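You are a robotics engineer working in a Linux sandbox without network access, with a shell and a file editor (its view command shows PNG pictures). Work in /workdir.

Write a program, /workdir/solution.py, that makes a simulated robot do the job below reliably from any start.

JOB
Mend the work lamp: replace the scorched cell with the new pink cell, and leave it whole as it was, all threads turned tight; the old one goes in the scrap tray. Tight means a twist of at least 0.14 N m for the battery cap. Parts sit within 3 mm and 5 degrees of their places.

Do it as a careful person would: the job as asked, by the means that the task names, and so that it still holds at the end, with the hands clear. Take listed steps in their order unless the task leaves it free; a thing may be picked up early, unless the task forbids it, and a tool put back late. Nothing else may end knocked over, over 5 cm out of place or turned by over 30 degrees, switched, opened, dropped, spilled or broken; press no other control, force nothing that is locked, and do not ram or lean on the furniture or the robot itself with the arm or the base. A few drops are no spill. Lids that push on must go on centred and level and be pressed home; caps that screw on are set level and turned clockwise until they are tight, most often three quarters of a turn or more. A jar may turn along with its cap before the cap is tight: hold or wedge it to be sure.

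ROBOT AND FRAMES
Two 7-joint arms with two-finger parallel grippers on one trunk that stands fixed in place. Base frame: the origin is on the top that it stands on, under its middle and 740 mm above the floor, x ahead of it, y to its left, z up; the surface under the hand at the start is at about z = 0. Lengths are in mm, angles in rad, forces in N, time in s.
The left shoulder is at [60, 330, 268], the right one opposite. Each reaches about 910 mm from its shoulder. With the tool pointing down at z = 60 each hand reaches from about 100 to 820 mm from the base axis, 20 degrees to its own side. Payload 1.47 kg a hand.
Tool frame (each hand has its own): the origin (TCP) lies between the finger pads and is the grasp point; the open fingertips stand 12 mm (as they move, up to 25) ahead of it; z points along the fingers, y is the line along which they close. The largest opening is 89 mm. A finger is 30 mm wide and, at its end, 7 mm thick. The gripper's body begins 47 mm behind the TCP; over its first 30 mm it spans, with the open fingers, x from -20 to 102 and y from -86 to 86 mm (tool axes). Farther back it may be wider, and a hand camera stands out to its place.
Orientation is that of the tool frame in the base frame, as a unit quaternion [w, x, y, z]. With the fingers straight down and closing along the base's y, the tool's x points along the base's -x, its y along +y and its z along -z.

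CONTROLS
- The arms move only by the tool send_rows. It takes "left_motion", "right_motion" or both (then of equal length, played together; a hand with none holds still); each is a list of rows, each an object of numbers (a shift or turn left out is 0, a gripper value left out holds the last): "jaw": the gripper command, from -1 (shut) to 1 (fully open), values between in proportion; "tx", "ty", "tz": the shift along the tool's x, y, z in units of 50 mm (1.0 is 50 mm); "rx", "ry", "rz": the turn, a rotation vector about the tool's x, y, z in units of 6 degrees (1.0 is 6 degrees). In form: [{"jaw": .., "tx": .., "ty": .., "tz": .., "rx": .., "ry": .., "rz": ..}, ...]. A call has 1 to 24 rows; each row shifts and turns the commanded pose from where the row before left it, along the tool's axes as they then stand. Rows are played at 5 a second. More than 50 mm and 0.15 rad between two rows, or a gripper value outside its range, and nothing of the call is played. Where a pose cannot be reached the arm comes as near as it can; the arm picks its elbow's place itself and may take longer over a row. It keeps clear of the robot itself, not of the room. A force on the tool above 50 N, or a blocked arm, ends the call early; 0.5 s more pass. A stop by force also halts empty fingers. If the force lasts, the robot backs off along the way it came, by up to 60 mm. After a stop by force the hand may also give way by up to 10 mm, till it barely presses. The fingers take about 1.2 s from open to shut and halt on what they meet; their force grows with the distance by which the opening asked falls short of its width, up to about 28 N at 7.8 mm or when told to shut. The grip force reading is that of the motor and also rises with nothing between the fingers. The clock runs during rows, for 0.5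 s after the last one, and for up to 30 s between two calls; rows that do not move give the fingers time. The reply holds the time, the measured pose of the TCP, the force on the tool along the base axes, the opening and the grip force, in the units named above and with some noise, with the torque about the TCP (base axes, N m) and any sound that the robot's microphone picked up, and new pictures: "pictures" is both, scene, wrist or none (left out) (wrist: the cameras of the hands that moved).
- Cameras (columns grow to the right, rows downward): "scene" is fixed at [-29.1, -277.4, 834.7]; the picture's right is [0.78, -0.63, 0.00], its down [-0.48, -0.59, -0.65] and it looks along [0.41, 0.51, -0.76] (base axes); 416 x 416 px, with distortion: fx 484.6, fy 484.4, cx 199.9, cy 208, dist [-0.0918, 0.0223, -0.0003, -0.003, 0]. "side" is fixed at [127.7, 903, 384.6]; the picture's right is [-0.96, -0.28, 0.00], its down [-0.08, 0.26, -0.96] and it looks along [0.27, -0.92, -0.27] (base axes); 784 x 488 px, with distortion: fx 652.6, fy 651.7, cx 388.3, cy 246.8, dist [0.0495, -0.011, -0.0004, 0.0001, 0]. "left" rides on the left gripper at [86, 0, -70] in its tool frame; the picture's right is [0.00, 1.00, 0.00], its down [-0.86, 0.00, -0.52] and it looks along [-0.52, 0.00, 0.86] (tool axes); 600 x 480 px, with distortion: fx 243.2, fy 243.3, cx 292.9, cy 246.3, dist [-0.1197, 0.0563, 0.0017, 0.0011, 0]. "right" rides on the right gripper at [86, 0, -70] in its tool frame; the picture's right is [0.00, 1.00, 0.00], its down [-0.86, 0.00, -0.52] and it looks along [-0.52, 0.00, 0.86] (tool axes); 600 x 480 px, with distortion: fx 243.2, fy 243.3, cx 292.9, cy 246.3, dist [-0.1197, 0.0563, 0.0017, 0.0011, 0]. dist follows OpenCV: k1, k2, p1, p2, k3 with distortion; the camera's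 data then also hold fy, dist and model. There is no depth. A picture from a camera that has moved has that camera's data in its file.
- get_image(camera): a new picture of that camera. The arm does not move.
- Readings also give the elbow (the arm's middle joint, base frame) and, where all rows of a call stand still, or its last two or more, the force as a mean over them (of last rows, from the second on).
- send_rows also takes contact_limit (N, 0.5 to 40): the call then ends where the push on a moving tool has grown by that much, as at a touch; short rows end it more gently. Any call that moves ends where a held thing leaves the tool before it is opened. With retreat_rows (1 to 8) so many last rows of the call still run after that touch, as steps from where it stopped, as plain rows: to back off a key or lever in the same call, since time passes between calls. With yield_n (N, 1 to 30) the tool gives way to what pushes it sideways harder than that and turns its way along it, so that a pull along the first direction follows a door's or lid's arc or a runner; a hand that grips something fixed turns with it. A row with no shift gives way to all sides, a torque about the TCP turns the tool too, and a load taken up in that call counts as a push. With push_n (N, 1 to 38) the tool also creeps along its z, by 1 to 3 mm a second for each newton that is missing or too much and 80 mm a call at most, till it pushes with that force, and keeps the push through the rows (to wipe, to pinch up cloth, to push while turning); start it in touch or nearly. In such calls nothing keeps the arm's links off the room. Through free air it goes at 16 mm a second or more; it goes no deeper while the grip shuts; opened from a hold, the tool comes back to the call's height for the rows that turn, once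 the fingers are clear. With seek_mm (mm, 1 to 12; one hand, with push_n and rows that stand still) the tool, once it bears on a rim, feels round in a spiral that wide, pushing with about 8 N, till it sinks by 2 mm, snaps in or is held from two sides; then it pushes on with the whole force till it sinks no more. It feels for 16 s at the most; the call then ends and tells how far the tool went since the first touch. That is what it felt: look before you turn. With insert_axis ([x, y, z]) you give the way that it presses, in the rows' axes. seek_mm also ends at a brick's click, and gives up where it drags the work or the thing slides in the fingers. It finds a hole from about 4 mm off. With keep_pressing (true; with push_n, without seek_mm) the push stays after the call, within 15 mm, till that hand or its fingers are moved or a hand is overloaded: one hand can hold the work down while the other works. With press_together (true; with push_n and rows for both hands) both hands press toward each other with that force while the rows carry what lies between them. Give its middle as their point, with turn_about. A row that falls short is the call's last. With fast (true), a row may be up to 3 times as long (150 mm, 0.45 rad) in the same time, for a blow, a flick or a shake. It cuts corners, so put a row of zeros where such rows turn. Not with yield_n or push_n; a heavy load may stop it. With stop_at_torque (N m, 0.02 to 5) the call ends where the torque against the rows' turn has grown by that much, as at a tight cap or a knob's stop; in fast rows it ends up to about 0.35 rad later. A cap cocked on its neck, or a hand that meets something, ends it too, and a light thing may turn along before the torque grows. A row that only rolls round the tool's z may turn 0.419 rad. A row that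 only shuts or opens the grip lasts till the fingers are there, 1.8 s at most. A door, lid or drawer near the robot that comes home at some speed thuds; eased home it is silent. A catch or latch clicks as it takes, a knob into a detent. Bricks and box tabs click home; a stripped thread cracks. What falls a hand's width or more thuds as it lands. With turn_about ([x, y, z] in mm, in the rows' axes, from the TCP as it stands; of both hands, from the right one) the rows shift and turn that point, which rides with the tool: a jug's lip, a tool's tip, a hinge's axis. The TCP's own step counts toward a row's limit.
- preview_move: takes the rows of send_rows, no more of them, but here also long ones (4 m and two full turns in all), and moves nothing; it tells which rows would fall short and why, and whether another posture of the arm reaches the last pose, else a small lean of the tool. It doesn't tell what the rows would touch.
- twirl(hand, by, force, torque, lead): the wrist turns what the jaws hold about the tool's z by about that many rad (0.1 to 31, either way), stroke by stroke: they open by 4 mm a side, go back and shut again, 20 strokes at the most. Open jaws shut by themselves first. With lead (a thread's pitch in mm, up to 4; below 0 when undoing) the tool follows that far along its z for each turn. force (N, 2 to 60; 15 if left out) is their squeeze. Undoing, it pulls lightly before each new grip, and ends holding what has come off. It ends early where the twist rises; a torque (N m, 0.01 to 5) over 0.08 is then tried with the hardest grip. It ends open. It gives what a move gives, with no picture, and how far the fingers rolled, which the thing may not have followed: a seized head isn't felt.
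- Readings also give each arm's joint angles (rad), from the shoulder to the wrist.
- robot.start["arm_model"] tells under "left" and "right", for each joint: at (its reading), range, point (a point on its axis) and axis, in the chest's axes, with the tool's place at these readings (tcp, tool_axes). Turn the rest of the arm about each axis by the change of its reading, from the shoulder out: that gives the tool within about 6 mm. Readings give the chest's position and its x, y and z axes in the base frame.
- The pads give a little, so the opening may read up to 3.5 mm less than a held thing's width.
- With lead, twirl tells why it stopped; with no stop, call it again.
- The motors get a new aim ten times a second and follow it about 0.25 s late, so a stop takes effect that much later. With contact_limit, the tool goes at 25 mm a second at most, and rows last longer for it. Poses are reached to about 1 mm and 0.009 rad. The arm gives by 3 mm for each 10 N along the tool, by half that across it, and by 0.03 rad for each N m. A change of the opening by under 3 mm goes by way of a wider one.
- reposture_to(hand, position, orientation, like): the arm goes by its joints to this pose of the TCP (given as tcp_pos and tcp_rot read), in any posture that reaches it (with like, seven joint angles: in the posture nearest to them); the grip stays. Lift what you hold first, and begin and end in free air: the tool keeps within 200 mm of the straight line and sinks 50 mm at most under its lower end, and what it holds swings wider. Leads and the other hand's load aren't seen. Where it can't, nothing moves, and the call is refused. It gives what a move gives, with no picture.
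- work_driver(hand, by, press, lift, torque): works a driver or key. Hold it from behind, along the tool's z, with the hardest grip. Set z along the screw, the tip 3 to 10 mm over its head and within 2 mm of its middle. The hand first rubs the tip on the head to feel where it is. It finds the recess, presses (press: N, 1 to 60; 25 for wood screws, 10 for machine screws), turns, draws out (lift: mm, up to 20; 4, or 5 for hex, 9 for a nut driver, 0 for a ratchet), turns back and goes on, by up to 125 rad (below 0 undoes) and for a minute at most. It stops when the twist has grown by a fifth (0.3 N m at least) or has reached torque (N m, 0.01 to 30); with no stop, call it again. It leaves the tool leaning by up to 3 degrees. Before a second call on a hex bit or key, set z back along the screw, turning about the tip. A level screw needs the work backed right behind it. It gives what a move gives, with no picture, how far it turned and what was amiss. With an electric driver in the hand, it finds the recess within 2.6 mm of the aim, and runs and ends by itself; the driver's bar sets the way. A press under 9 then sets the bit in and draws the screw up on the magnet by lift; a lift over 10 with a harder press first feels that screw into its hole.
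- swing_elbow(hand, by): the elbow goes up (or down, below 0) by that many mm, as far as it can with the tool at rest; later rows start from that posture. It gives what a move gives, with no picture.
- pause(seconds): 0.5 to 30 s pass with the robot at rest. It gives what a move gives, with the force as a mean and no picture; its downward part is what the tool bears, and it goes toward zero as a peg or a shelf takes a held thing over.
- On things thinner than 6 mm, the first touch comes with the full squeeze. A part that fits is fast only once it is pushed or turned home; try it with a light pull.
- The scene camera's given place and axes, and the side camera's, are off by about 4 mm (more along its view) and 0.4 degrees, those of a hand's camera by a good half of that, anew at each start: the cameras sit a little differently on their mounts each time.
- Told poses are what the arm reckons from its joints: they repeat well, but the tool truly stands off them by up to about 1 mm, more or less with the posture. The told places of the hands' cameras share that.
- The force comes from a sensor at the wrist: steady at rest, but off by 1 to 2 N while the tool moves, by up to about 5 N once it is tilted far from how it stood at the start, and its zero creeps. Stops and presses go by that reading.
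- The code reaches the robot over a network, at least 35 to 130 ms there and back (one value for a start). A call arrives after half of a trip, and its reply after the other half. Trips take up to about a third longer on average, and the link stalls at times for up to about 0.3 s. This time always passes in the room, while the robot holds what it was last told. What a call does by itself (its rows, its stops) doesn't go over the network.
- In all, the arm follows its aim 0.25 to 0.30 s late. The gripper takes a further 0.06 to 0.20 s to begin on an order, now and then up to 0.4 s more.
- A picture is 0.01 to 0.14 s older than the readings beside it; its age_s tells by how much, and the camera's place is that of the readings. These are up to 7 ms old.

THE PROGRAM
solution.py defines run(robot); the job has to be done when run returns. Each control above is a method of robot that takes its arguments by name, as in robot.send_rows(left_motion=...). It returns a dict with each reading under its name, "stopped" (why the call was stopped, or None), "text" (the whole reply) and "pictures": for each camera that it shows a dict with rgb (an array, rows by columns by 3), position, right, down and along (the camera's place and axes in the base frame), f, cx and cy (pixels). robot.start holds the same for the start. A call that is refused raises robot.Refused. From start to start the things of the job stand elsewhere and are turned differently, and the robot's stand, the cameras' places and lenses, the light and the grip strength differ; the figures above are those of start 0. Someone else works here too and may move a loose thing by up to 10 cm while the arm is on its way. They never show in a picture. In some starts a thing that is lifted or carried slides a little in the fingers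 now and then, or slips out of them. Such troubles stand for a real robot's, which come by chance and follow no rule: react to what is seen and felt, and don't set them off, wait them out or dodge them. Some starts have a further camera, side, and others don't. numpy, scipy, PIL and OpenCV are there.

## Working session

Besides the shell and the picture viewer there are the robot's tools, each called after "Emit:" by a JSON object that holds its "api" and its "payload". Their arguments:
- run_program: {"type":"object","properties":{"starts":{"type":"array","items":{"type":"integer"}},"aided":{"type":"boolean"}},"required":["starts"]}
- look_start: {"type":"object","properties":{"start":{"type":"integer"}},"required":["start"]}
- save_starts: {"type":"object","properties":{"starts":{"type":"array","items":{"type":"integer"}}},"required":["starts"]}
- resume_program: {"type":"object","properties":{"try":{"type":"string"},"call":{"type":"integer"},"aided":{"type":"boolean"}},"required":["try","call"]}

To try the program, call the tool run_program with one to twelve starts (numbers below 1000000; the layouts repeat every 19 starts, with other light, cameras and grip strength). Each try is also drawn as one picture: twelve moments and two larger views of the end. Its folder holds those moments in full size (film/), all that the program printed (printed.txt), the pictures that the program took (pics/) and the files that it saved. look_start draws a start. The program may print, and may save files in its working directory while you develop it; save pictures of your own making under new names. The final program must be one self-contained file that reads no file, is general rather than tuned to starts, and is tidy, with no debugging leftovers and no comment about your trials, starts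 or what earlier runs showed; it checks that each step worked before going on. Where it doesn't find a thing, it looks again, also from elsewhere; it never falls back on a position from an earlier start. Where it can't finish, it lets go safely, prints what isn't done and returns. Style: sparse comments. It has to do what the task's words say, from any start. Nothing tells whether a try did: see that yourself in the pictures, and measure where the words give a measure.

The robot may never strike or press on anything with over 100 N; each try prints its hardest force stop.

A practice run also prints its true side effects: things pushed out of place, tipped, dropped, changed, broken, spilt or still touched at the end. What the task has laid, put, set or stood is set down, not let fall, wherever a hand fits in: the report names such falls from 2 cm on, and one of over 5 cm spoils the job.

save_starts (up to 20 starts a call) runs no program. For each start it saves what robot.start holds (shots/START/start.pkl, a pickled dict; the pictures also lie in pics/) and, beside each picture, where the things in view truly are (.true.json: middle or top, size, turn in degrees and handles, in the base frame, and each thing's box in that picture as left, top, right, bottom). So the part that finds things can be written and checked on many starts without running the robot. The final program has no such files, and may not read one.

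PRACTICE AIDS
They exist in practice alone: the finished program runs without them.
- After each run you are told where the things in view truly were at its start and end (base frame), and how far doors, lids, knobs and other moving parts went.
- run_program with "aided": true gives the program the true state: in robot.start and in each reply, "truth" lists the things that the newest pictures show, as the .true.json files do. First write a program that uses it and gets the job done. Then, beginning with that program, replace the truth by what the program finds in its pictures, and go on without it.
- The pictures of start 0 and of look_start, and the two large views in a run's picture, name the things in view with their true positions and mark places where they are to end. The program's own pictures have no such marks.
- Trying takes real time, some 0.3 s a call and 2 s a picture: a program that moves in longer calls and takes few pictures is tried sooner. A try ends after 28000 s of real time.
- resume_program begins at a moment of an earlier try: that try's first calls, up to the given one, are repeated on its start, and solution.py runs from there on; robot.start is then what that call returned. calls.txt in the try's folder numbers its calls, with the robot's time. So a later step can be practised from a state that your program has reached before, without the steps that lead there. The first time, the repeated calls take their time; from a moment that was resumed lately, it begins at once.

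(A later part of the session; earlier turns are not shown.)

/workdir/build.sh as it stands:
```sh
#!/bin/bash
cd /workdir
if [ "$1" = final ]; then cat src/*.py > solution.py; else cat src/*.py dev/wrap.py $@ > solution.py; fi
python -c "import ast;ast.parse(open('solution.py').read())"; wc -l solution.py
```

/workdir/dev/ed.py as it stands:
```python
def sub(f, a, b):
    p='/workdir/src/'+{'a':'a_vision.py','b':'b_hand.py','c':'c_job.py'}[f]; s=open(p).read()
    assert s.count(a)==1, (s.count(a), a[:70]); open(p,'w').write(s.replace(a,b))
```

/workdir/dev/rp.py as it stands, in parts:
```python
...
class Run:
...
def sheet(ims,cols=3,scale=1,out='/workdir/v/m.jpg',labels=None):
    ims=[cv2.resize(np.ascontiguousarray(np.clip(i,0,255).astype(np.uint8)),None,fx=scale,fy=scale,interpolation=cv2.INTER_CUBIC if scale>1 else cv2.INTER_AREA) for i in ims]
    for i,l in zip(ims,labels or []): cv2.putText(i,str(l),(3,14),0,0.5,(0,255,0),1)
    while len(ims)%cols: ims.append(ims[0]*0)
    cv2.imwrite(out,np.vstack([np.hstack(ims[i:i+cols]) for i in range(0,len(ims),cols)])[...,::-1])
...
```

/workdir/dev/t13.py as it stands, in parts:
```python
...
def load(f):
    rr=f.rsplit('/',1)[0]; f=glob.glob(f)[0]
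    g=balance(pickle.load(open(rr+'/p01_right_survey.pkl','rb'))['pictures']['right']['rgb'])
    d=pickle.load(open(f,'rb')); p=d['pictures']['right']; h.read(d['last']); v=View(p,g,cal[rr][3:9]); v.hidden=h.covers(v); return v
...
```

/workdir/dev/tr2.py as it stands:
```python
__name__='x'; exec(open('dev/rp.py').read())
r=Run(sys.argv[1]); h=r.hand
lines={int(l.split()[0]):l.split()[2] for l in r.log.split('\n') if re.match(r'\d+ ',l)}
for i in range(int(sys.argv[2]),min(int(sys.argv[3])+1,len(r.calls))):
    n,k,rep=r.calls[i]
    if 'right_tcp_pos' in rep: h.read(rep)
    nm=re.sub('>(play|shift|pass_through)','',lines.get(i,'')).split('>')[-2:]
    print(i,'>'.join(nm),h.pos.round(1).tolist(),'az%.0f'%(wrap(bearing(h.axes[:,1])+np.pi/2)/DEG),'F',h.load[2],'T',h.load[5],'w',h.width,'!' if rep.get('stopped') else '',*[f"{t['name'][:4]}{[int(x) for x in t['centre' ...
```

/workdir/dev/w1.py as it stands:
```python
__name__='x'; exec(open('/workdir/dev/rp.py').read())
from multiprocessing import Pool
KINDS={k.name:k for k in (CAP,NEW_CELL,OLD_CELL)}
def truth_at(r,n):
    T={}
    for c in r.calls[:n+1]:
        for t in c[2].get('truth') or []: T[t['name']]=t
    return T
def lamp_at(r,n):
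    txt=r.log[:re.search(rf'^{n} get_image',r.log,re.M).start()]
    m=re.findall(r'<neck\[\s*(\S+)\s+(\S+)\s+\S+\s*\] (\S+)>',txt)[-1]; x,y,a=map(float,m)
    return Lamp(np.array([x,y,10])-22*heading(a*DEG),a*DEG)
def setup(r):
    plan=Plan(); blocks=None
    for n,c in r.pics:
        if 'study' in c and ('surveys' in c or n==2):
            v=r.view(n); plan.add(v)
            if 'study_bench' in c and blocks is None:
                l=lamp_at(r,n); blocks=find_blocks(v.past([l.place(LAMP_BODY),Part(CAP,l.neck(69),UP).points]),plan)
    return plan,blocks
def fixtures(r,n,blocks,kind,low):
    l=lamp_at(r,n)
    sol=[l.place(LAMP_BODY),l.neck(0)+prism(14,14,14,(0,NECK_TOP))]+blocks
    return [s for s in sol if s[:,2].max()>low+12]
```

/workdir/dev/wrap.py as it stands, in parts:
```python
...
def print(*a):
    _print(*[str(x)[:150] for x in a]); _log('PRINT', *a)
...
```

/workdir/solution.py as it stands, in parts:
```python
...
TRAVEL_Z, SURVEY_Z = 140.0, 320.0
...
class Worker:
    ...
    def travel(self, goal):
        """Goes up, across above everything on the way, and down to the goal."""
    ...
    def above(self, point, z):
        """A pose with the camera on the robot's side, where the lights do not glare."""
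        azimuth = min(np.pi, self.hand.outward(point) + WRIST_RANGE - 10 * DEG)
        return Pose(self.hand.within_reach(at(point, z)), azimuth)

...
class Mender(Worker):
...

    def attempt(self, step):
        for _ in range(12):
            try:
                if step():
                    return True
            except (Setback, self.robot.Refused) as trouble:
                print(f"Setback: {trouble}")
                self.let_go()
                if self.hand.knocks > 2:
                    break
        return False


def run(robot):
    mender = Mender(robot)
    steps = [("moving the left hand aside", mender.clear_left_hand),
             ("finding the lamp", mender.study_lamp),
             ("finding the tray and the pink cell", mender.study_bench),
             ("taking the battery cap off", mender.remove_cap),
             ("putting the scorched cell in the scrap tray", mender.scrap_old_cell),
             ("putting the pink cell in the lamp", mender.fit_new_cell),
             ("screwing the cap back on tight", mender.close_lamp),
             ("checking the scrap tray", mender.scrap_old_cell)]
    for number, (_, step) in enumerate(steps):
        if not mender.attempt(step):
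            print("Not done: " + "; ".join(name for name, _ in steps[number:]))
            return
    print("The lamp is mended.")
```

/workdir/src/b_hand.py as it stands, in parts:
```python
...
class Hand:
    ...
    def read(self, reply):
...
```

Emit:
{"api": "run_program", "payload": {"starts": [69,70,71,72,73,74,75,76,77,78,79,80]}}

```text
start 69: the program ran to its end; ended at 589 s after 334 calls; force stops 0; side effects: none; picture: runs/018_start69/film.png
truly, at the start (base frame, mm): pink cell middle [312.0, -207.0, 10.0], turned 177.0 degrees; battery cap middle [322.0, 70.0, 79.0], turned -90.0 degrees; scrap tin top [352.0, 267.0, 14.0], turned -90.0 degrees; scrap tray middle [352.0, 267.0, 25.0], turned -90.0 degrees; work lamp middle [320.0, 92.0, 40.0], turned -90.0 degrees; work lamp leaflet middle [647.0, 176.0, 133.0], turned -89.0 degrees; repair board middle [367.0, 92.0, 13.0], turned -90.0 degrees; blue t-shirt middle [329.0, -351.0, 25.0], its own corners (two of the hem, then the upper outer ends) [[328.0, -265.0, 2.0], [296.0, -349.0, 14.0], [428.0, -328.0, 1.0], [255.0, -335.0, 1.0]], the middle of its top edge [416.0, -417.0, 3.0], 19% lying open; folded t-shirt middle [318.0, 535.0, 52.0], turned -90.0 degrees; folded t-shirt middle [322.0, 530.0, 31.0], turned -89.0 degrees; teal t-shirt middle [590.0, -431.0, 25.0], its own corners (two of the hem, then the upper outer ends) [[504.0, -432.0, 2.0], [588.0, -464.0, 14.0], [568.0, -332.0, 1.0], [574.0, -505.0, 1.0]], the middle of its top edge [656.0, -344.0, 3.0], 19% lying open; folded t-shirt middle [325.0, 534.0, 10.0], turned -91.0 degrees
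truly, at the end (base frame, mm): pink cell middle [321.0, 69.0, 53.0], turned 77.0 degrees; battery cap middle [321.0, 70.0, 79.0], turned 6.0 degrees; scorched cell middle [350.0, 274.0, 25.0], turned -147.0 degrees; scrap tin top [352.0, 267.0, 14.0], turned -90.0 degrees; scrap tray middle [352.0, 267.0, 25.0], turned -90.0 degrees; work lamp middle [320.0, 92.0, 40.0], turned -90.0 degrees; repair board middle [367.0, 92.0, 13.0], turned -90.0 degrees; folded t-shirt middle [318.0, 535.0, 52.0], turned -90.0 degrees; folded t-shirt middle [322.0, 530.0, 31.0], turned -89.0 degrees; folded t-shirt middle [325.0, 534.0, 10.0], turned -91.0 degrees; work lamp leaflet middle [647.0, 176.0, 133.0], turned -89.0 degrees
The cap took a twist of 0.23 N m.
The lamp is mended.

start 70: the program ran to its end; ended at 452 s after 263 calls; force stops 0; side effects: none; picture: runs/018_start70/film.png
truly, at the start (base frame, mm): pink cell middle [287.0, -188.0, 45.0], turned -141.0 degrees; battery cap middle [322.0, -80.0, 79.0], turned -90.0 degrees; scrap tin top [352.0, 117.0, 14.0], turned -90.0 degrees; scrap tray middle [352.0, 117.0, 25.0], turned -90.0 degrees; work lamp middle [321.0, -58.0, 40.0], turned -90.0 degrees; blue t-shirt middle [329.0, -500.0, 25.0], its own corners (two of the hem, then the upper outer ends) [[328.0, -415.0, 2.0], [296.0, -499.0, 14.0], [429.0, -478.0, 1.0], [255.0, -485.0, 1.0]], the middle of its top edge [416.0, -567.0, 3.0], 19% lying open; work lamp leaflet middle [619.0, -116.0, 133.0], turned -89.0 degrees; repair board middle [367.0, -58.0, 13.0], turned -90.0 degrees; teal t-shirt middle [590.0, -581.0, 25.0], its own corners (two of the hem, then the upper outer ends) [[504.0, -582.0, 2.0], [588.0, -614.0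, 14.0], [568.0, -482.0, 1.0], [574.0, -654.0, 1.0]], the middle of its top edge [656.0, -494.0, 3.0], 19% lying open; folded t-shirt middle [317.0, 385.0, 52.0], turned -90.0 degrees; folded t-shirt middle [322.0, 380.0, 31.0], turned -89.0 degrees; folded t-shirt middle [325.0, 384.0, 10.0], turned -91.0 degrees
truly, at the end (base frame, mm): pink cell middle [321.0, -80.0, 53.0], turned -134.0 degrees; battery cap middle [321.0, -80.0, 79.0], turned 42.0 degrees; scorched cell middle [350.0, 113.0, 25.0], turned -153.0 degrees; scrap tin top [352.0, 117.0, 14.0], turned -90.0 degrees; scrap tray middle [352.0, 117.0, 25.0], turned -90.0 degrees; work lamp middle [319.0, -58.0, 40.0], turned -90.0 degrees; repair board middle [367.0, -58.0, 13.0], turned -90.0 degrees; folded t-shirt middle [317.0, 385.0, 52.0], turned -90.0 degrees; folded t-shirt middle [322.0, 380.0, 31.0], turned -89.0 degrees; folded t-shirt middle [325.0, 384.0, 10.0], turned -91.0 degrees; work lamp leaflet middle [619.0, -116.0, 133.0], turned -89.0 degrees; module holder middle [418.0, 816.0, 12.0], turned -90.0 degrees
Setback: the battery cap is no longer where it was
The cap took a twist of 0.21 N m.
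The lamp is mended.

start 71: the program ran to its end; ended at 443 s after 262 calls; force stops 0; side effects: none; picture: runs/018_start71/film.png
truly, at the start (base frame, mm): pink cell middle [296.0, -155.0, 45.0], turned 119.0 degrees; battery cap middle [322.0, -30.0, 79.0], turned -90.0 degrees; scrap tin top [352.0, 167.0, 14.0], turned -90.0 degrees; work lamp leaflet middle [615.0, 59.0, 133.0], turned -87.0 degrees; scrap tray middle [352.0, 167.0, 25.0], turned -90.0 degrees; work lamp middle [321.0, -8.0, 40.0], turned -90.0 degrees; repair board middle [367.0, -8.0, 13.0], turned -90.0 degrees; blue t-shirt middle [329.0, -450.0, 25.0], its own corners (two of the hem, then the upper outer ends) [[328.0, -365.0, 2.0], [296.0, -449.0, 14.0], [429.0, -428.0, 1.0], [255.0, -435.0, 1.0]], the middle of its top edge [416.0, -517.0, 3.0], 19% lying open; folded t-shirt middle [317.0, 435.0, 52.0], turned -90.0 degrees; folded t-shirt middle [322.0, 430.0, 31.0], turned -89.0 degrees; folded t-shirt middle [325.0, 434.0, 10.0], turned -91.0 degrees
truly, at the end (base frame, mm): pink cell middle [321.0, -30.0, 53.0], turned 121.0 degrees; battery cap middle [321.0, -30.0, 79.0], turned 23.0 degrees; scorched cell middle [348.0, 177.0, 25.0], turned -150.0 degrees; scrap tin top [352.0, 168.0, 14.0], turned -90.0 degrees; scrap tray middle [352.0, 168.0, 25.0], turned -90.0 degrees; work lamp middle [320.0, -8.0, 40.0], turned -90.0 degrees; repair board middle [367.0, -7.0, 13.0], turned -90.0 degrees; folded t-shirt middle [317.0, 435.0, 52.0], turned -90.0 degrees; folded t-shirt middle [322.0, 430.0, 31.0], turned -89.0 degrees; work lamp leaflet middle [615.0, 59.0, 133.0], turned -87.0 degrees; folded t-shirt middle [325.0, 434.0, 10.0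], turned -91.0 degrees
Setback: the battery cap is no longer where it was
The cap took a twist of 0.21 N m.
The lamp is mended.

start 72: the program ran to its end; ended at 383 s after 238 calls; force stops 0; side effects: none; picture: runs/018_start72/film.png
truly, at the start (base frame, mm): pink cell middle [301.0, -101.0, 45.0], turned -99.0 degrees; battery cap middle [322.0, 70.0, 79.0], turned -90.0 degrees; scrap tin top [352.0, 267.0, 14.0], turned -90.0 degrees; work lamp leaflet middle [614.0, 0.0, 133.0], turned -91.0 degrees; scrap tray middle [352.0, 267.0, 25.0], turned -90.0 degrees; work lamp middle [320.0, 92.0, 40.0], turned -90.0 degrees; repair board middle [367.0, 92.0, 13.0], turned -90.0 degrees; folded t-shirt middle [318.0, 535.0, 52.0], turned -90.0 degrees; folded t-shirt middle [322.0, 530.0, 31.0], turned -89.0 degrees; folded t-shirt middle [325.0, 534.0, 10.0], turned -91.0 degrees
truly, at the end (base frame, mm): pink cell middle [322.0, 70.0, 53.0], turned -100.0 degrees; battery cap middle [322.0, 70.0, 79.0], turned 11.0 degrees; scorched cell middle [340.0, 260.0, 24.0], turned 42.0 degrees; scrap tin top [352.0, 266.0, 14.0], turned -90.0 degrees; scrap tray middle [352.0, 266.0, 25.0], turned -90.0 degrees; work lamp middle [320.0, 92.0, 40.0], turned -89.0 degrees; repair board middle [367.0, 92.0, 13.0], turned -90.0 degrees; folded t-shirt middle [318.0, 535.0, 52.0], turned -90.0 degrees; folded t-shirt middle [322.0, 530.0, 31.0], turned -89.0 degrees; folded t-shirt middle [325.0, 534.0, 10.0], turned -91.0 degrees; work lamp leaflet middle [614.0, 0.0, 133.0], turned -91.0 degrees
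The cap took a twist of 0.21 N m.
The lamp is mended.

start 73: the program ran to its end; ended at 402 s after 252 calls; force stops 0; side effects: none; picture: runs/018_start73/film.png
truly, at the start (base frame, mm): pink cell middle [249.0, -139.0, 45.0], turned -17.0 degrees; battery cap middle [272.0, 20.0, 79.0], turned -90.0 degrees; scrap tin top [302.0, 217.0, 14.0], turned -90.0 degrees; work lamp leaflet middle [551.0, -33.0, 133.0], turned -90.0 degrees; scrap tray middle [302.0, 217.0, 25.0], turned -90.0 degrees; work lamp middle [270.0, 42.0, 40.0], turned -90.0 degrees; repair board middle [317.0, 42.0, 13.0], turned -90.0 degrees; blue t-shirt middle [279.0, -400.0, 25.0], its own corners (two of the hem, then the upper outer ends) [[278.0, -315.0, 2.0], [246.0, -399.0, 14.0], [379.0, -378.0, 1.0], [205.0, -385.0, 1.0]], the middle of its top edge [366.0, -467.0, 3.0], 19% lying open
truly, at the end (base frame, mm): pink cell middle [271.0, 20.0, 53.0], turned -17.0 degrees; battery cap middle [271.0, 20.0, 79.0], turned 6.0 degrees; scorched cell middle [293.0, 219.0, 25.0], turned -143.0 degrees; scrap tin top [302.0, 217.0, 14.0], turned -90.0 degrees; scrap tray middle [302.0, 217.0, 25.0], turned -90.0 degrees; work lamp middle [270.0, 42.0, 40.0], turned -90.0 degrees; repair board middle [317.0, 42.0, 13.0], turned -90.0 degrees; folded t-shirt middle [267.0, 485.0, 52.0], turned -90.0 degrees; folded t-shirt middle [272.0, 480.0, 31.0], turned -89.0 degrees; folded t-shirt middle [275.0, 484.0, 10.0], turned -91.0 degrees; work lamp leaflet middle [551.0, -33.0, 133.0], turned -90.0 degrees
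The cap took a twist of 0.22 N m.
The lamp is mended.

start 74: the program ran to its end; ended at 394 s after 242 calls; force stops 0; side effects: none; picture: runs/018_start74/film.png
truly, at the start (base frame, mm): pink cell middle [393.0, -34.0, 45.0], turned 162.0 degrees; battery cap middle [322.0, 70.0, 79.0], turned -90.0 degrees; scrap tin top [352.0, 267.0, 14.0], turned -90.0 degrees; scrap tray middle [352.0, 267.0, 25.0], turned -90.0 degrees; work lamp middle [320.0, 92.0, 40.0], turned -90.0 degrees; folded t-shirt middle [318.0, 535.0, 52.0], turned -90.0 degrees; repair board middle [367.0, 92.0, 13.0], turned -90.0 degrees; folded t-shirt middle [322.0, 530.0, 31.0], turned -89.0 degrees; folded t-shirt middle [325.0, 534.0, 10.0], turned -91.0 degrees; work lamp leaflet middle [627.0, 35.0, 133.0], turned -93.0 degrees
truly, at the end (base frame, mm): pink cell middle [321.0, 70.0, 53.0], turned 161.0 degrees; battery cap middle [322.0, 70.0, 79.0], turned 10.0 degrees; scorched cell middle [354.0, 280.0, 25.0], turned -144.0 degrees; scrap tin top [352.0, 267.0, 14.0], turned -90.0 degrees; scrap tray middle [352.0, 267.0, 25.0], turned -90.0 degrees; work lamp middle [320.0, 92.0, 40.0], turned -89.0 degrees; repair board middle [367.0, 92.0, 13.0], turned -90.0 degrees; folded t-shirt middle [318.0, 535.0, 52.0], turned -90.0 degrees; folded t-shirt middle [322.0, 530.0, 31.0], turned -89.0 degrees; folded t-shirt middle [325.0, 534.0, 10.0], turned -91.0 degrees; work lamp leaflet middle [627.0, 35.0, 133.0], turned -93.0 degrees
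The cap took a twist of 0.22 N m.
The lamp is mended.

start 75: the program ran to its end; ended at 447 s after 268 calls; force stops 0; side effects: none; picture: runs/018_start75/film.png
truly, at the start (base frame, mm): pink cell middle [260.0, -151.0, 45.0], turned -61.0 degrees; battery cap middle [322.0, 20.0, 79.0], turned -90.0 degrees; scrap tin top [352.0, 217.0, 14.0], turned -90.0 degrees; work lamp middle [320.0, 42.0, 40.0], turned -90.0 degrees; scrap tray middle [352.0, 217.0, 25.0], turned -90.0 degrees; repair board middle [367.0, 42.0, 13.0], turned -90.0 degrees; work lamp leaflet middle [638.0, 99.0, 133.0], turned -87.0 degrees; folded t-shirt middle [318.0, 485.0, 52.0], turned -90.0 degrees
truly, at the end (base frame, mm): pink cell middle [321.0, 21.0, 53.0], turned -61.0 degrees; battery cap middle [321.0, 21.0, 79.0], turned 20.0 degrees; scorched cell middle [349.0, 221.0, 25.0], turned -145.0 degrees; scrap tin top [352.0, 217.0, 14.0], turned -90.0 degrees; scrap tray middle [352.0, 217.0, 25.0], turned -90.0 degrees; work lamp middle [320.0, 43.0, 40.0], turned -90.0 degrees; repair board middle [367.0, 42.0, 13.0], turned -90.0 degrees; folded t-shirt middle [318.0, 485.0, 52.0], turned -90.0 degrees; folded t-shirt middle [322.0, 480.0, 31.0], turned -89.0 degrees; folded t-shirt middle [325.0, 484.0, 10.0], turned -91.0 degrees; work lamp leaflet middle [638.0, 99.0, 133.0], turned -87.0 degrees
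Setback: the battery cap is not between the fingers
The cap took a twist of 0.23 N m.
The lamp is mended.

start 76: the program ran to its end; ended at 394 s after 241 calls; force stops 0; side effects: none; picture: runs/018_start76/film.png
truly, at the start (base frame, mm): pink cell middle [419.0, -103.0, 45.0], turned 105.0 degrees; battery cap middle [322.0, 70.0, 79.0], turned -90.0 degrees; scrap tin top [352.0, 267.0, 14.0], turned -90.0 degrees; scrap tray middle [352.0, 267.0, 25.0], turned -90.0 degrees; work lamp middle [320.0, 92.0, 40.0], turned -90.0 degrees; work lamp leaflet middle [646.0, 214.0, 133.0], turned -90.0 degrees; repair board middle [367.0, 92.0, 13.0], turned -90.0 degrees; folded t-shirt middle [317.0, 535.0, 52.0], turned -90.0 degrees; folded t-shirt middle [322.0, 530.0, 31.0], turned -89.0 degrees; folded t-shirt middle [325.0, 534.0, 10.0], turned -91.0 degrees; blue t-shirt middle [329.0, -350.0, 25.0], its own corners (two of the hem, then the upper outer ends) [[328.0, -265.0, 2.0], [296.0, -349.0, 14.0], [429.0, -328.0, 1.0], [255.0, -335.0, 1.0]], the middle of its top edge [416.0, -417.0, 3.0], 19% lying open
truly, at the end (base frame, mm): pink cell middle [323.0, 70.0, 53.0], turned 105.0 degrees; battery cap middle [322.0, 70.0, 79.0], turned 7.0 degrees; scorched cell middle [352.0, 280.0, 25.0], turned -144.0 degrees; scrap tin top [352.0, 267.0, 14.0], turned -90.0 degrees; scrap tray middle [352.0, 267.0, 25.0], turned -90.0 degrees; work lamp middle [321.0, 92.0, 40.0], turned -90.0 degrees; repair board middle [367.0, 92.0, 13.0], turned -90.0 degrees; folded t-shirt middle [317.0, 535.0, 52.0], turned -90.0 degrees; folded t-shirt middle [322.0, 530.0, 31.0], turned -89.0 degrees; work lamp leaflet middle [646.0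, 214.0, 133.0], turned -90.0 degrees; folded t-shirt middle [325.0, 534.0, 10.0], turned -91.0 degrees
The cap took a twist of 0.22 N m.
The lamp is mended.

start 77: the program ran to its end; ended at 396 s after 237 calls; force stops 0; side effects: none; picture: runs/018_start77/film.png
truly, at the start (base frame, mm): pink cell middle [371.0, -210.0, 45.0], turned -125.0 degrees; battery cap middle [322.0, -30.0, 79.0], turned -90.0 degrees; scrap tin top [352.0, 167.0, 14.0], turned -90.0 degrees; work lamp middle [320.0, -8.0, 40.0], turned -90.0 degrees; scrap tray middle [352.0, 167.0, 25.0], turned -90.0 degrees; repair board middle [367.0, -8.0, 13.0], turned -90.0 degrees; work lamp leaflet middle [629.0, 48.0, 133.0], turned -96.0 degrees; folded t-shirt middle [318.0, 435.0, 52.0], turned -90.0 degrees; folded t-shirt middle [322.0, 430.0, 31.0], turned -89.0 degrees
truly, at the end (base frame, mm): pink cell middle [322.0, -30.0, 53.0], turned -103.0 degrees; battery cap middle [322.0, -30.0, 79.0], turned 21.0 degrees; scorched cell middle [345.0, 171.0, 25.0], turned -150.0 degrees; scrap tin top [352.0, 167.0, 14.0], turned -90.0 degrees; scrap tray middle [352.0, 167.0, 25.0], turned -90.0 degrees; work lamp middle [321.0, -8.0, 40.0], turned -90.0 degrees; repair board middle [367.0, -8.0, 13.0], turned -90.0 degrees; folded t-shirt middle [318.0, 435.0, 52.0], turned -90.0 degrees; folded t-shirt middle [322.0, 430.0, 31.0], turned -89.0 degrees; folded t-shirt middle [325.0, 434.0, 10.0], turned -91.0 degrees; work lamp leaflet middle [629.0, 48.0, 133.0], turned -96.0 degrees
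The cap took a twist of 0.23 N m.
The lamp is mended.

start 78: the program ran to its end; ended at 432 s after 265 calls; force stops 0; side effects: none; picture: runs/018_start78/film.png
truly, at the start (base frame, mm): pink cell middle [253.0, -131.0, 45.0], turned -169.0 degrees; battery cap middle [322.0, -30.0, 79.0], turned -90.0 degrees; scrap tin top [352.0, 167.0, 14.0], turned -90.0 degrees; scrap tray middle [352.0, 167.0, 25.0], turned -90.0 degrees; work lamp leaflet middle [616.0, -41.0, 133.0], turned -90.0 degrees; work lamp middle [321.0, -8.0, 40.0], turned -90.0 degrees; repair board middle [367.0, -8.0, 13.0], turned -90.0 degrees; folded t-shirt middle [317.0, 435.0, 52.0], turned -90.0 degrees; folded t-shirt middle [322.0, 430.0, 31.0], turned -89.0 degrees; folded t-shirt middle [325.0, 434.0, 10.0], turned -91.0 degrees; blue t-shirt middle [329.0, -450.0, 25.0], its own corners (two of the hem, then the upper outer ends) [[328.0, -365.0, 2.0], [296.0, -449.0, 14.0], [429.0, -428.0, 1.0], [255.0, -435.0, 1.0]], the middle of its top edge [416.0, -517.0, 3.0], 19% lying open
truly, at the end (base frame, mm): pink cell middle [321.0, -30.0, 53.0], turned -169.0 degrees; battery cap middle [321.0, -30.0, 79.0], turned 31.0 degrees; scorched cell middle [348.0, 173.0, 25.0], turned -150.0 degrees; scrap tin top [352.0, 168.0, 14.0], turned -90.0 degrees; scrap tray middle [352.0, 168.0, 25.0], turned -90.0 degrees; work lamp middle [319.0, -8.0, 40.0], turned -89.0 degrees; repair board middle [367.0, -7.0, 13.0], turned -90.0 degrees; folded t-shirt middle [317.0, 435.0, 52.0], turned -90.0 degrees; folded t-shirt middle [322.0, 430.0, 31.0], turned -89.0 degrees; folded t-shirt middle [325.0, 434.0, 10.0], turned -91.0 degrees; work lamp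 leaflet middle [616.0, -41.0, 133.0], turned -90.0 degrees
Setback: the battery cap is no longer where it was
The cap took a twist of 0.21 N m.
The lamp is mended.

start 79: the program ran to its end; ended at 441 s after 264 calls; force stops 0; side effects: none; picture: runs/018_start79/film.png
truly, at the start (base frame, mm): pink cell middle [407.0, -199.0, 45.0], turned 137.0 degrees; battery cap middle [322.0, 20.0, 79.0], turned -90.0 degrees; scrap tin top [352.0, 217.0, 14.0], turned -90.0 degrees; scrap tray middle [352.0, 217.0, 25.0], turned -90.0 degrees; work lamp leaflet middle [638.0, 146.0, 133.0], turned -88.0 degrees; work lamp middle [320.0, 42.0, 40.0], turned -90.0 degrees; repair board middle [367.0, 42.0, 13.0], turned -90.0 degrees; blue t-shirt middle [329.0, -400.0, 25.0], its own corners (two of the hem, then the upper outer ends) [[328.0, -315.0, 2.0], [296.0, -399.0, 14.0], [429.0, -378.0, 1.0], [255.0, -385.0, 1.0]], the middle of its top edge [416.0, -467.0, 3.0], 19% lying open; folded t-shirt middle [317.0, 485.0, 52.0], turned -90.0 degrees; folded t-shirt middle [322.0, 480.0, 31.0], turned -89.0 degrees; folded t-shirt middle [325.0, 484.0, 10.0], turned -91.0 degrees; teal t-shirt middle [590.0, -481.0, 25.0], its own corners (two of the hem, then the upper outer ends) [[504.0, -482.0, 2.0], [588.0, -514.0, 14.0], [568.0, -382.0, 1.0], [574.0, -554.0, 1.0]], the middle of its top edge [656.0, -394.0, 3.0], 19% lying open
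truly, at the end (base frame, mm): pink cell middle [320.0, 20.0, 53.0], turned 156.0 degrees; battery cap middle [321.0, 21.0, 79.0], turned 8.0 degrees; scorched cell middle [348.0, 223.0, 25.0], turned -146.0 degrees; scrap tin top [352.0, 217.0, 14.0], turned -90.0 degrees; scrap tray middle [352.0, 217.0, 25.0], turned -90.0 degrees; work lamp middle [319.0, 43.0, 40.0], turned -89.0 degrees; repair board middle [367.0, 42.0, 13.0], turned -90.0 degrees; folded t-shirt middle [317.0, 485.0, 52.0], turned -90.0 degrees; folded t-shirt middle [322.0, 480.0, 31.0], turned -89.0 degrees; work lamp leaflet middle [638.0, 146.0, 133.0], turned -88.0 degrees; folded t-shirt middle [325.0, 484.0, 10.0], turned -91.0 degrees
Setback: the battery cap is no longer where it was
The cap took a twist of 0.21 N m.
The lamp is mended.

start 80: the program ran to its end; ended at 397 s after 240 calls; force stops 0; side effects: none; picture: runs/018_start80/film.png
truly, at the start (base frame, mm): pink cell middle [320.0, -169.0, 45.0], turned -145.0 degrees; battery cap middle [322.0, 20.0, 79.0], turned -90.0 degrees; scrap tin top [352.0, 217.0, 14.0], turned -90.0 degrees; work lamp middle [320.0, 42.0, 40.0], turned -90.0 degrees; scrap tray middle [352.0, 217.0, 25.0], turned -90.0 degrees; repair board middle [367.0, 42.0, 13.0], turned -90.0 degrees; work lamp leaflet middle [607.0, 150.0, 133.0], turned -91.0 degrees; blue t-shirt middle [329.0, -400.0, 25.0], its own corners (two of the hem, then the upper outer ends) [[328.0, -315.0, 2.0], [296.0, -399.0, 14.0], [429.0, -378.0, 1.0], [255.0, -385.0, 1.0]], the middle of its top edge [416.0, -467.0, 3.0], 19% lying open; folded t-shirt middle [317.0, 485.0, 52.0], turned -90.0 degrees; folded t-shirt middle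 [322.0, 480.0, 31.0], turned -89.0 degrees; folded t-shirt middle [325.0, 484.0, 10.0], turned -91.0 degrees
truly, at the end (base frame, mm): pink cell middle [321.0, 21.0, 53.0], turned -140.0 degrees; battery cap middle [321.0, 21.0, 79.0], turned 13.0 degrees; scorched cell middle [350.0, 224.0, 25.0], turned -149.0 degrees; scrap tin top [352.0, 217.0, 14.0], turned -90.0 degrees; scrap tray middle [352.0, 217.0, 25.0], turned -90.0 degrees; work lamp middle [320.0, 43.0, 40.0], turned -90.0 degrees; repair board middle [367.0, 42.0, 13.0], turned -90.0 degrees; work lamp leaflet middle [607.0, 150.0, 133.0], turned -91.0 degrees; folded t-shirt middle [317.0, 485.0, 52.0], turned -90.0 degrees; folded t-shirt middle [322.0, 480.0, 31.0], turned -89.0 degrees; folded t-shirt middle [325.0, 484.0, 10.0], turned -91.0 degrees
The cap took a twist of 0.21 N m.
The lamp is mended.
```

```bash
cd /workdir && ls runs/018_start70 runs/018_start70/film; ls runs/018_start70/pics | tr '\n' ' '; echo; cat runs/018_start70/pics/$(ls runs/018_start70/pics | grep json | tail -1) | tr -d ' \n' | cut -c1-500
```

```text
runs/018_start70:
calls.txt
film
film.png
pics
printed.txt
solution.py

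runs/018_start70/film:
00_0s.png
01_27s.png
02_51s.png
03_77s.png
04_102s.png
05_133s.png
06_163s.png
07_209s.png
08_259s.png
09_323s.png
10_382s.png
11_452s.png
000_left.json 000_left.png 000_right.json 000_right.png 000_scene.json 000_scene.png 000_side.json 000_side.png 002_right.json 002_right.png 006_right.json 006_right.png 008_right.json 008_right.png 011_right.json 011_right.png 013_right.json 013_right.png 016_right.json 016_right.png 018_right.json 018_right.png 022_right.json 022_right.png 024_right.json 024_right.png 027_right.json 027_right.png 029_right.json 029_right.png 032_right.json 032_right.png 038_right.json 038_right.png 114_right.json 114_right.png 117_right.json 117_right.png 119_right.json 119_right.png 121_right.json 121_right.png 131_right.json 131_right.png 141_right.json 141_right.png 143_right.json 143_right.png 146_right.json 146_right.png 149_right.json 149_right.png 153_right.json 153_right.png 160_right.json 160_right.png 171_right.json 171_right.png 172_right.json 172_right.png 174_right.json 174_right.png 176_right.json 176_right.png 179_right.json 179_right.png 185_right.json 185_right.png 187_right.json 187_right.png 189_right.json 189_right.png 193_right.json 193_right.png 195_right.json 195_right.png 198_right.json 198_right.png 201_right.json 201_right.png 203_right.json 203_right.png 206_right.json 206_right.png 213_right.json 213_right.png 222_right.json 222_right.png 224_right.json 224_right.png 227_right.json 227_right.png 231_right.json 231_right.png 284_right.json 284_right.png 296_right.json 296_right.png 298_right.json 298_right.png 300_right.json 300_right.png 303_right.json 303_right.png 
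{"position":[264.3,116.3,211.1],"right":[-0.0036,1.0,-0.0002],"down":[0.8579,0.0032,0.5136],"along":[0.5136,0.0017,-0.8579],"f":243.2,"cx":292.9,"cy":246.3,"fy":243.3,"dist":[-0.1197,0.0563,0.0017,0.0011,0],"model":"radial","age_s":0.03}
```

View /workdir/runs/018_start69/film.png

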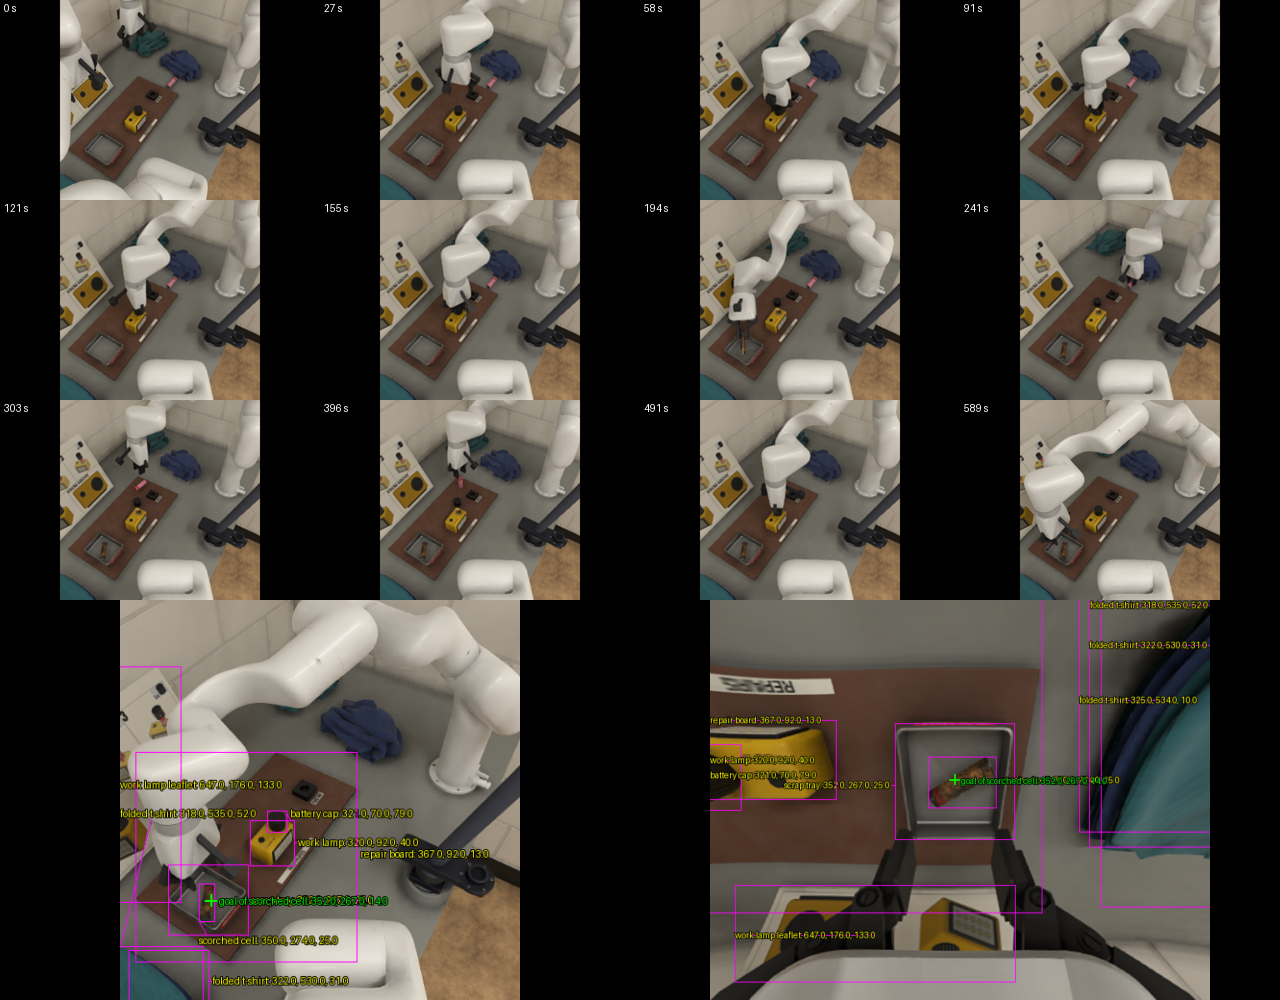

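```bash
cd /workdir && cat > dev/chk.py <<'EOF'
__name__='x'; exec(open('/workdir/dev/rp.py').read())
# last picture taken from z~225 straight over the neck with the cap in hand, per run
ims=[];labs=[]
for d in sorted(glob.glob('runs/'+sys.argv[1]),key=lambda d:int(d.split('start')[1])):
    F=sorted(glob.glob(d+'/pics/*_right.json')); P=[json.load(open(f))['position'] for f in F]
    N=[int(f.split('/')[-1][:3]) for f in F]
    gap=max(i for i in range(1,len(N)) if N[i]-N[i-1]>35)
    i=gap-5
    im=cv2.imread(F[i][:-4]+'png')[...,::-1]; end=cv2.imread(F[-2][:-4]+'png')[...,::-1]; tray=cv2.imread(F[-1][:-4]+'png')[...,::-1]
    ims.append(np.hstack([im[170:300,240:350],end[170:300,245:395],cv2.resize(tray[130:310,200:380],(130,130))])*1.2); labs.append(d.split('start')[1]+' #%d'%N[i])
sheet(ims,3,1.4,labels=labs)
EOF
python dev/chk.py '018_*'
python - <<'EOF'
__name__='x'; exec(open('/workdir/dev/rp.py').read())
ims=[];labs=[]
for s in (70,71,75,78,79):
    F=sorted(glob.glob(f'runs/018_start{s}/pics/*_right.json')); P=[json.load(open(f))['position'] for f in F]
    low=[i for i,p in enumerate(P) if p[2]<160][0]; high=[i for i,p in enumerate(P) if p[2]>350 and i>low][0]
    for i in (low-1,low,high): ims.append(cv2.imread(F[i][:-4]+'png')[:400,:,::-1]); labs.append(f'{s} {F[i][-14:-11]}')
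sheet(ims,6,0.5,'/workdir/v/n.jpg',labs)
EOF
```

```text
(no output)
```

View /workdir/v/m.jpg

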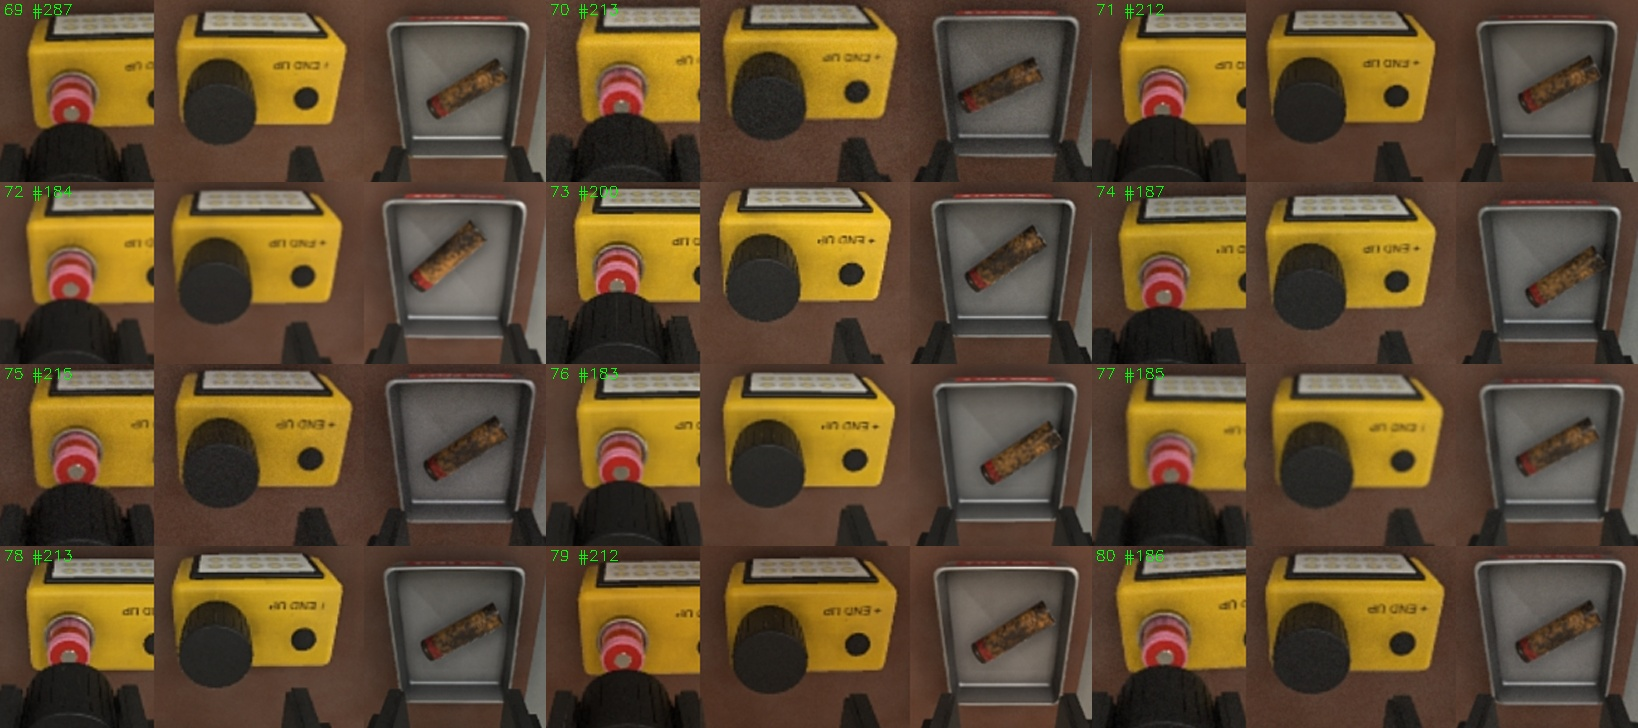

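View /workdir/v/n.jpg

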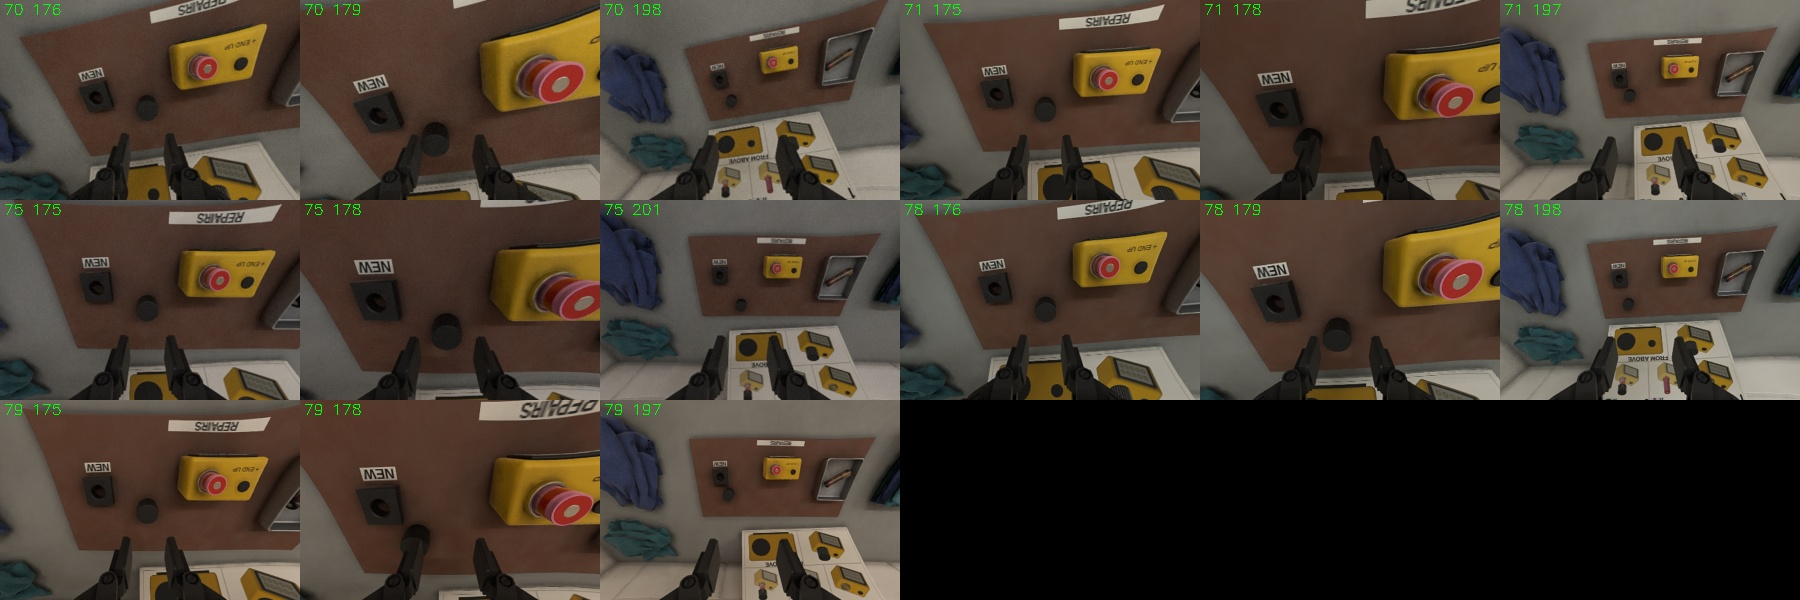

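```bash
cd /workdir && python - <<'EOF'
__name__='x'; exec(open('/workdir/dev/w1.py').read())
out=[]
for d in sorted(glob.glob('runs/009*')+glob.glob('runs/01[0-7]*')):
    r=Run(d)
    ns=[int(l.split()[0]) for l in r.log.split('\n') if re.match(r'\d+ \S+ remove_cap>unscrew_cap>turn_cap>screw',l)]
    if len(ns)<8: continue
    yaw=lambda n: truth_at(r,n)['work lamp']['yaw']
    tw=[r.calls[n][2]['right_torque'][2] for n in ns[:7]]; k=int(np.argmin(tw))
    out.append((int(d[-2:]),tw[k],r.calls[ns[k]][2]['right_contact_force'][2],yaw(ns[6])-yaw(ns[0]-1)))
o=np.array(out); print(len(o),'twist',o[:,1].min(),o[:,1].max(),'push',o[:,2].min(),o[:,2].max()); print(np.unique(o[:,3],return_counts=True)); print(o[o[:,3]>1])
EOF
python dev/tr2.py 017_start66 30 44 | cut -c1-130
```

```text
46 twist -0.26 -0.2 push 8.8 14.8
(array([0.]), array([46]))
[]
30 grip>feel [271.2, 69.8, 100.6] az-88 F 0.0 T 0.0 w 52.8  batt[272, 70, 79]/-90/0 work[270, 92, 40]/-90/0
31 grip>feel [271.1, 69.8, 98.2] az-88 F 0.0 T 0.0 w 52.8  batt[272, 70, 79]/-90/0 work[270, 92, 40]/-90/0
32 shut_on>set_jaws [271.4, 69.9, 98.3] az-88 F 0.5 T 0.0 w 34.6  batt[272, 70, 79]/-90/0 work[270, 92, 40]/-90/0
33 turn_cap>screw [271.6, 69.9, 98.1] az-88 F 12.9 T 0.01 w 34.6  batt[272, 70, 79]/-90/0 work[270, 92, 40]/-90/0
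34 turn_cap>screw [271.4, 70.3, 97.7] az-84 F 11.3 T -0.21 w 34.6  batt[272, 70, 79]/-90/0 work[270, 92, 40]/-90/0
35 turn_cap>screw [271.4, 70.6, 96.3] az-76 F 8.8 T -0.25 w 33.9  batt[272, 70, 79]/-90/0 work[270, 92, 40]/-90/0
36 turn_cap>screw [271.4, 70.6, 96.3] az-76 F 11.2 T -0.22 w 33.9  batt[272, 70, 79]/-90/0 work[270, 92, 40]/-90/0
37 turn_cap>screw [271.4, 70.6, 96.3] az-62 F 11.5 T -0.17 w 33.9  batt[272, 70, 79]/-76/0 work[270, 92, 40]/-90/0
38 turn_cap>screw [271.3, 70.5, 96.4] az-38 F 14.9 T -0.04 w 33.9  batt[272, 70, 79]/-52/0 work[270, 92, 40]/-90/0
39 turn_cap>screw [271.1, 70.1, 96.6] az12 F 10.6 T -0.03 w 33.9  batt[272, 70, 79]/-2/0 work[270, 92, 40]/-90/0
40 turn_cap>screw [271.4, 69.6, 96.8] az62 F 11.2 T -0.03 w 33.9  batt[272, 70, 79]/48/0 work[270, 92, 40]/-90/0
41 turn_cap>screw [271.9, 69.7, 97.1] az112 F 11.8 T -0.04 w 33.9  batt[272, 70, 80]/98/0 work[270, 92, 40]/-90/0
42 turn_cap>screw [271.1, 70.8, 97.2] az162 F 9.8 T -0.02 w 33.9  batt[271, 71, 80]/148/0 work[269, 93, 40]/-87/0
43 turn_cap>screw [271.0, 71.3, 97.4] az-148 F 9.7 T -0.05 w 33.9  batt[271, 71, 80]/-162/0 work[269, 93, 40]/-87/0
44 turn_cap>screw [271.1, 70.1, 97.3] az-148 F 2.0 T 0.0 w 33.9  batt[271, 70, 80]/-162/0 work[269, 92, 40]/-88/0
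```

```bash
cd /workdir && python - <<'EOF'
exec(open('dev/ed.py').read())
sub('c','''    def attempt(self, step):
''','''    def lift_hand_clear(self):
        self.travel(self.above(self.lamp.foot, SURVEY_Z))
        return True

    def attempt(self, step):
''')
sub('c','''             ("checking the scrap tray", mender.scrap_old_cell)]''','''             ("checking the scrap tray", mender.scrap_old_cell),
             ("lifting the hand clear", mender.lift_hand_clear)]''')
EOF
./build.sh final; cp solution.py final_v2.py; grep -n -i -E "truth|open\(|pickle|print\(|#" solution.py | grep -v -- "-----" | cut -c1-150
```

```text
1460 solution.py
18:# Heights above the lamp's foot.
23:# Pressing the cap down this hard keeps the lamp from turning along.
25:# Where to feel for the bore round its measured middle: distance and degrees.
192:    # The cap's flanks mirror the yellow lamp.
357:        # Stray edges count less the farther off they are; a large mount error does not.
381:        # Its ends are not scorched.
438:        if blob.sum() < 6000 and plan.is_open(spot):
548:        self.board = self.footprint(self.GRID[np.any(patches, axis=0)])
549:        # Other things, and all that is well behind the board, are taken for heaps that rise from their edges.
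556:    def is_open(self, point):
574:    def footprint(cls, points):
630:# The wrist joint lies behind the TCP and beside the tool's axis.
777:        # Rows are only relative, so the aim is kept in step with the readings.
856:            own = morph(Plan.footprint(self.parts[without].points), cv2.MORPH_DILATE, 9)
859:            heights = np.maximum(heights, Plan.footprint(solid) * np.float32(solid[:, 2].max()))
1147:                print(f"Setback: {trouble}")
1393:                    print(f"The cap took a twist of {hand.twist:.2f} N m.")
1438:                print(f"Setback: {trouble}")
1458:            print("Not done: " + "; ".join(name for name, _ in steps[number:]))
1460:    print("The lamp is mended.")
```

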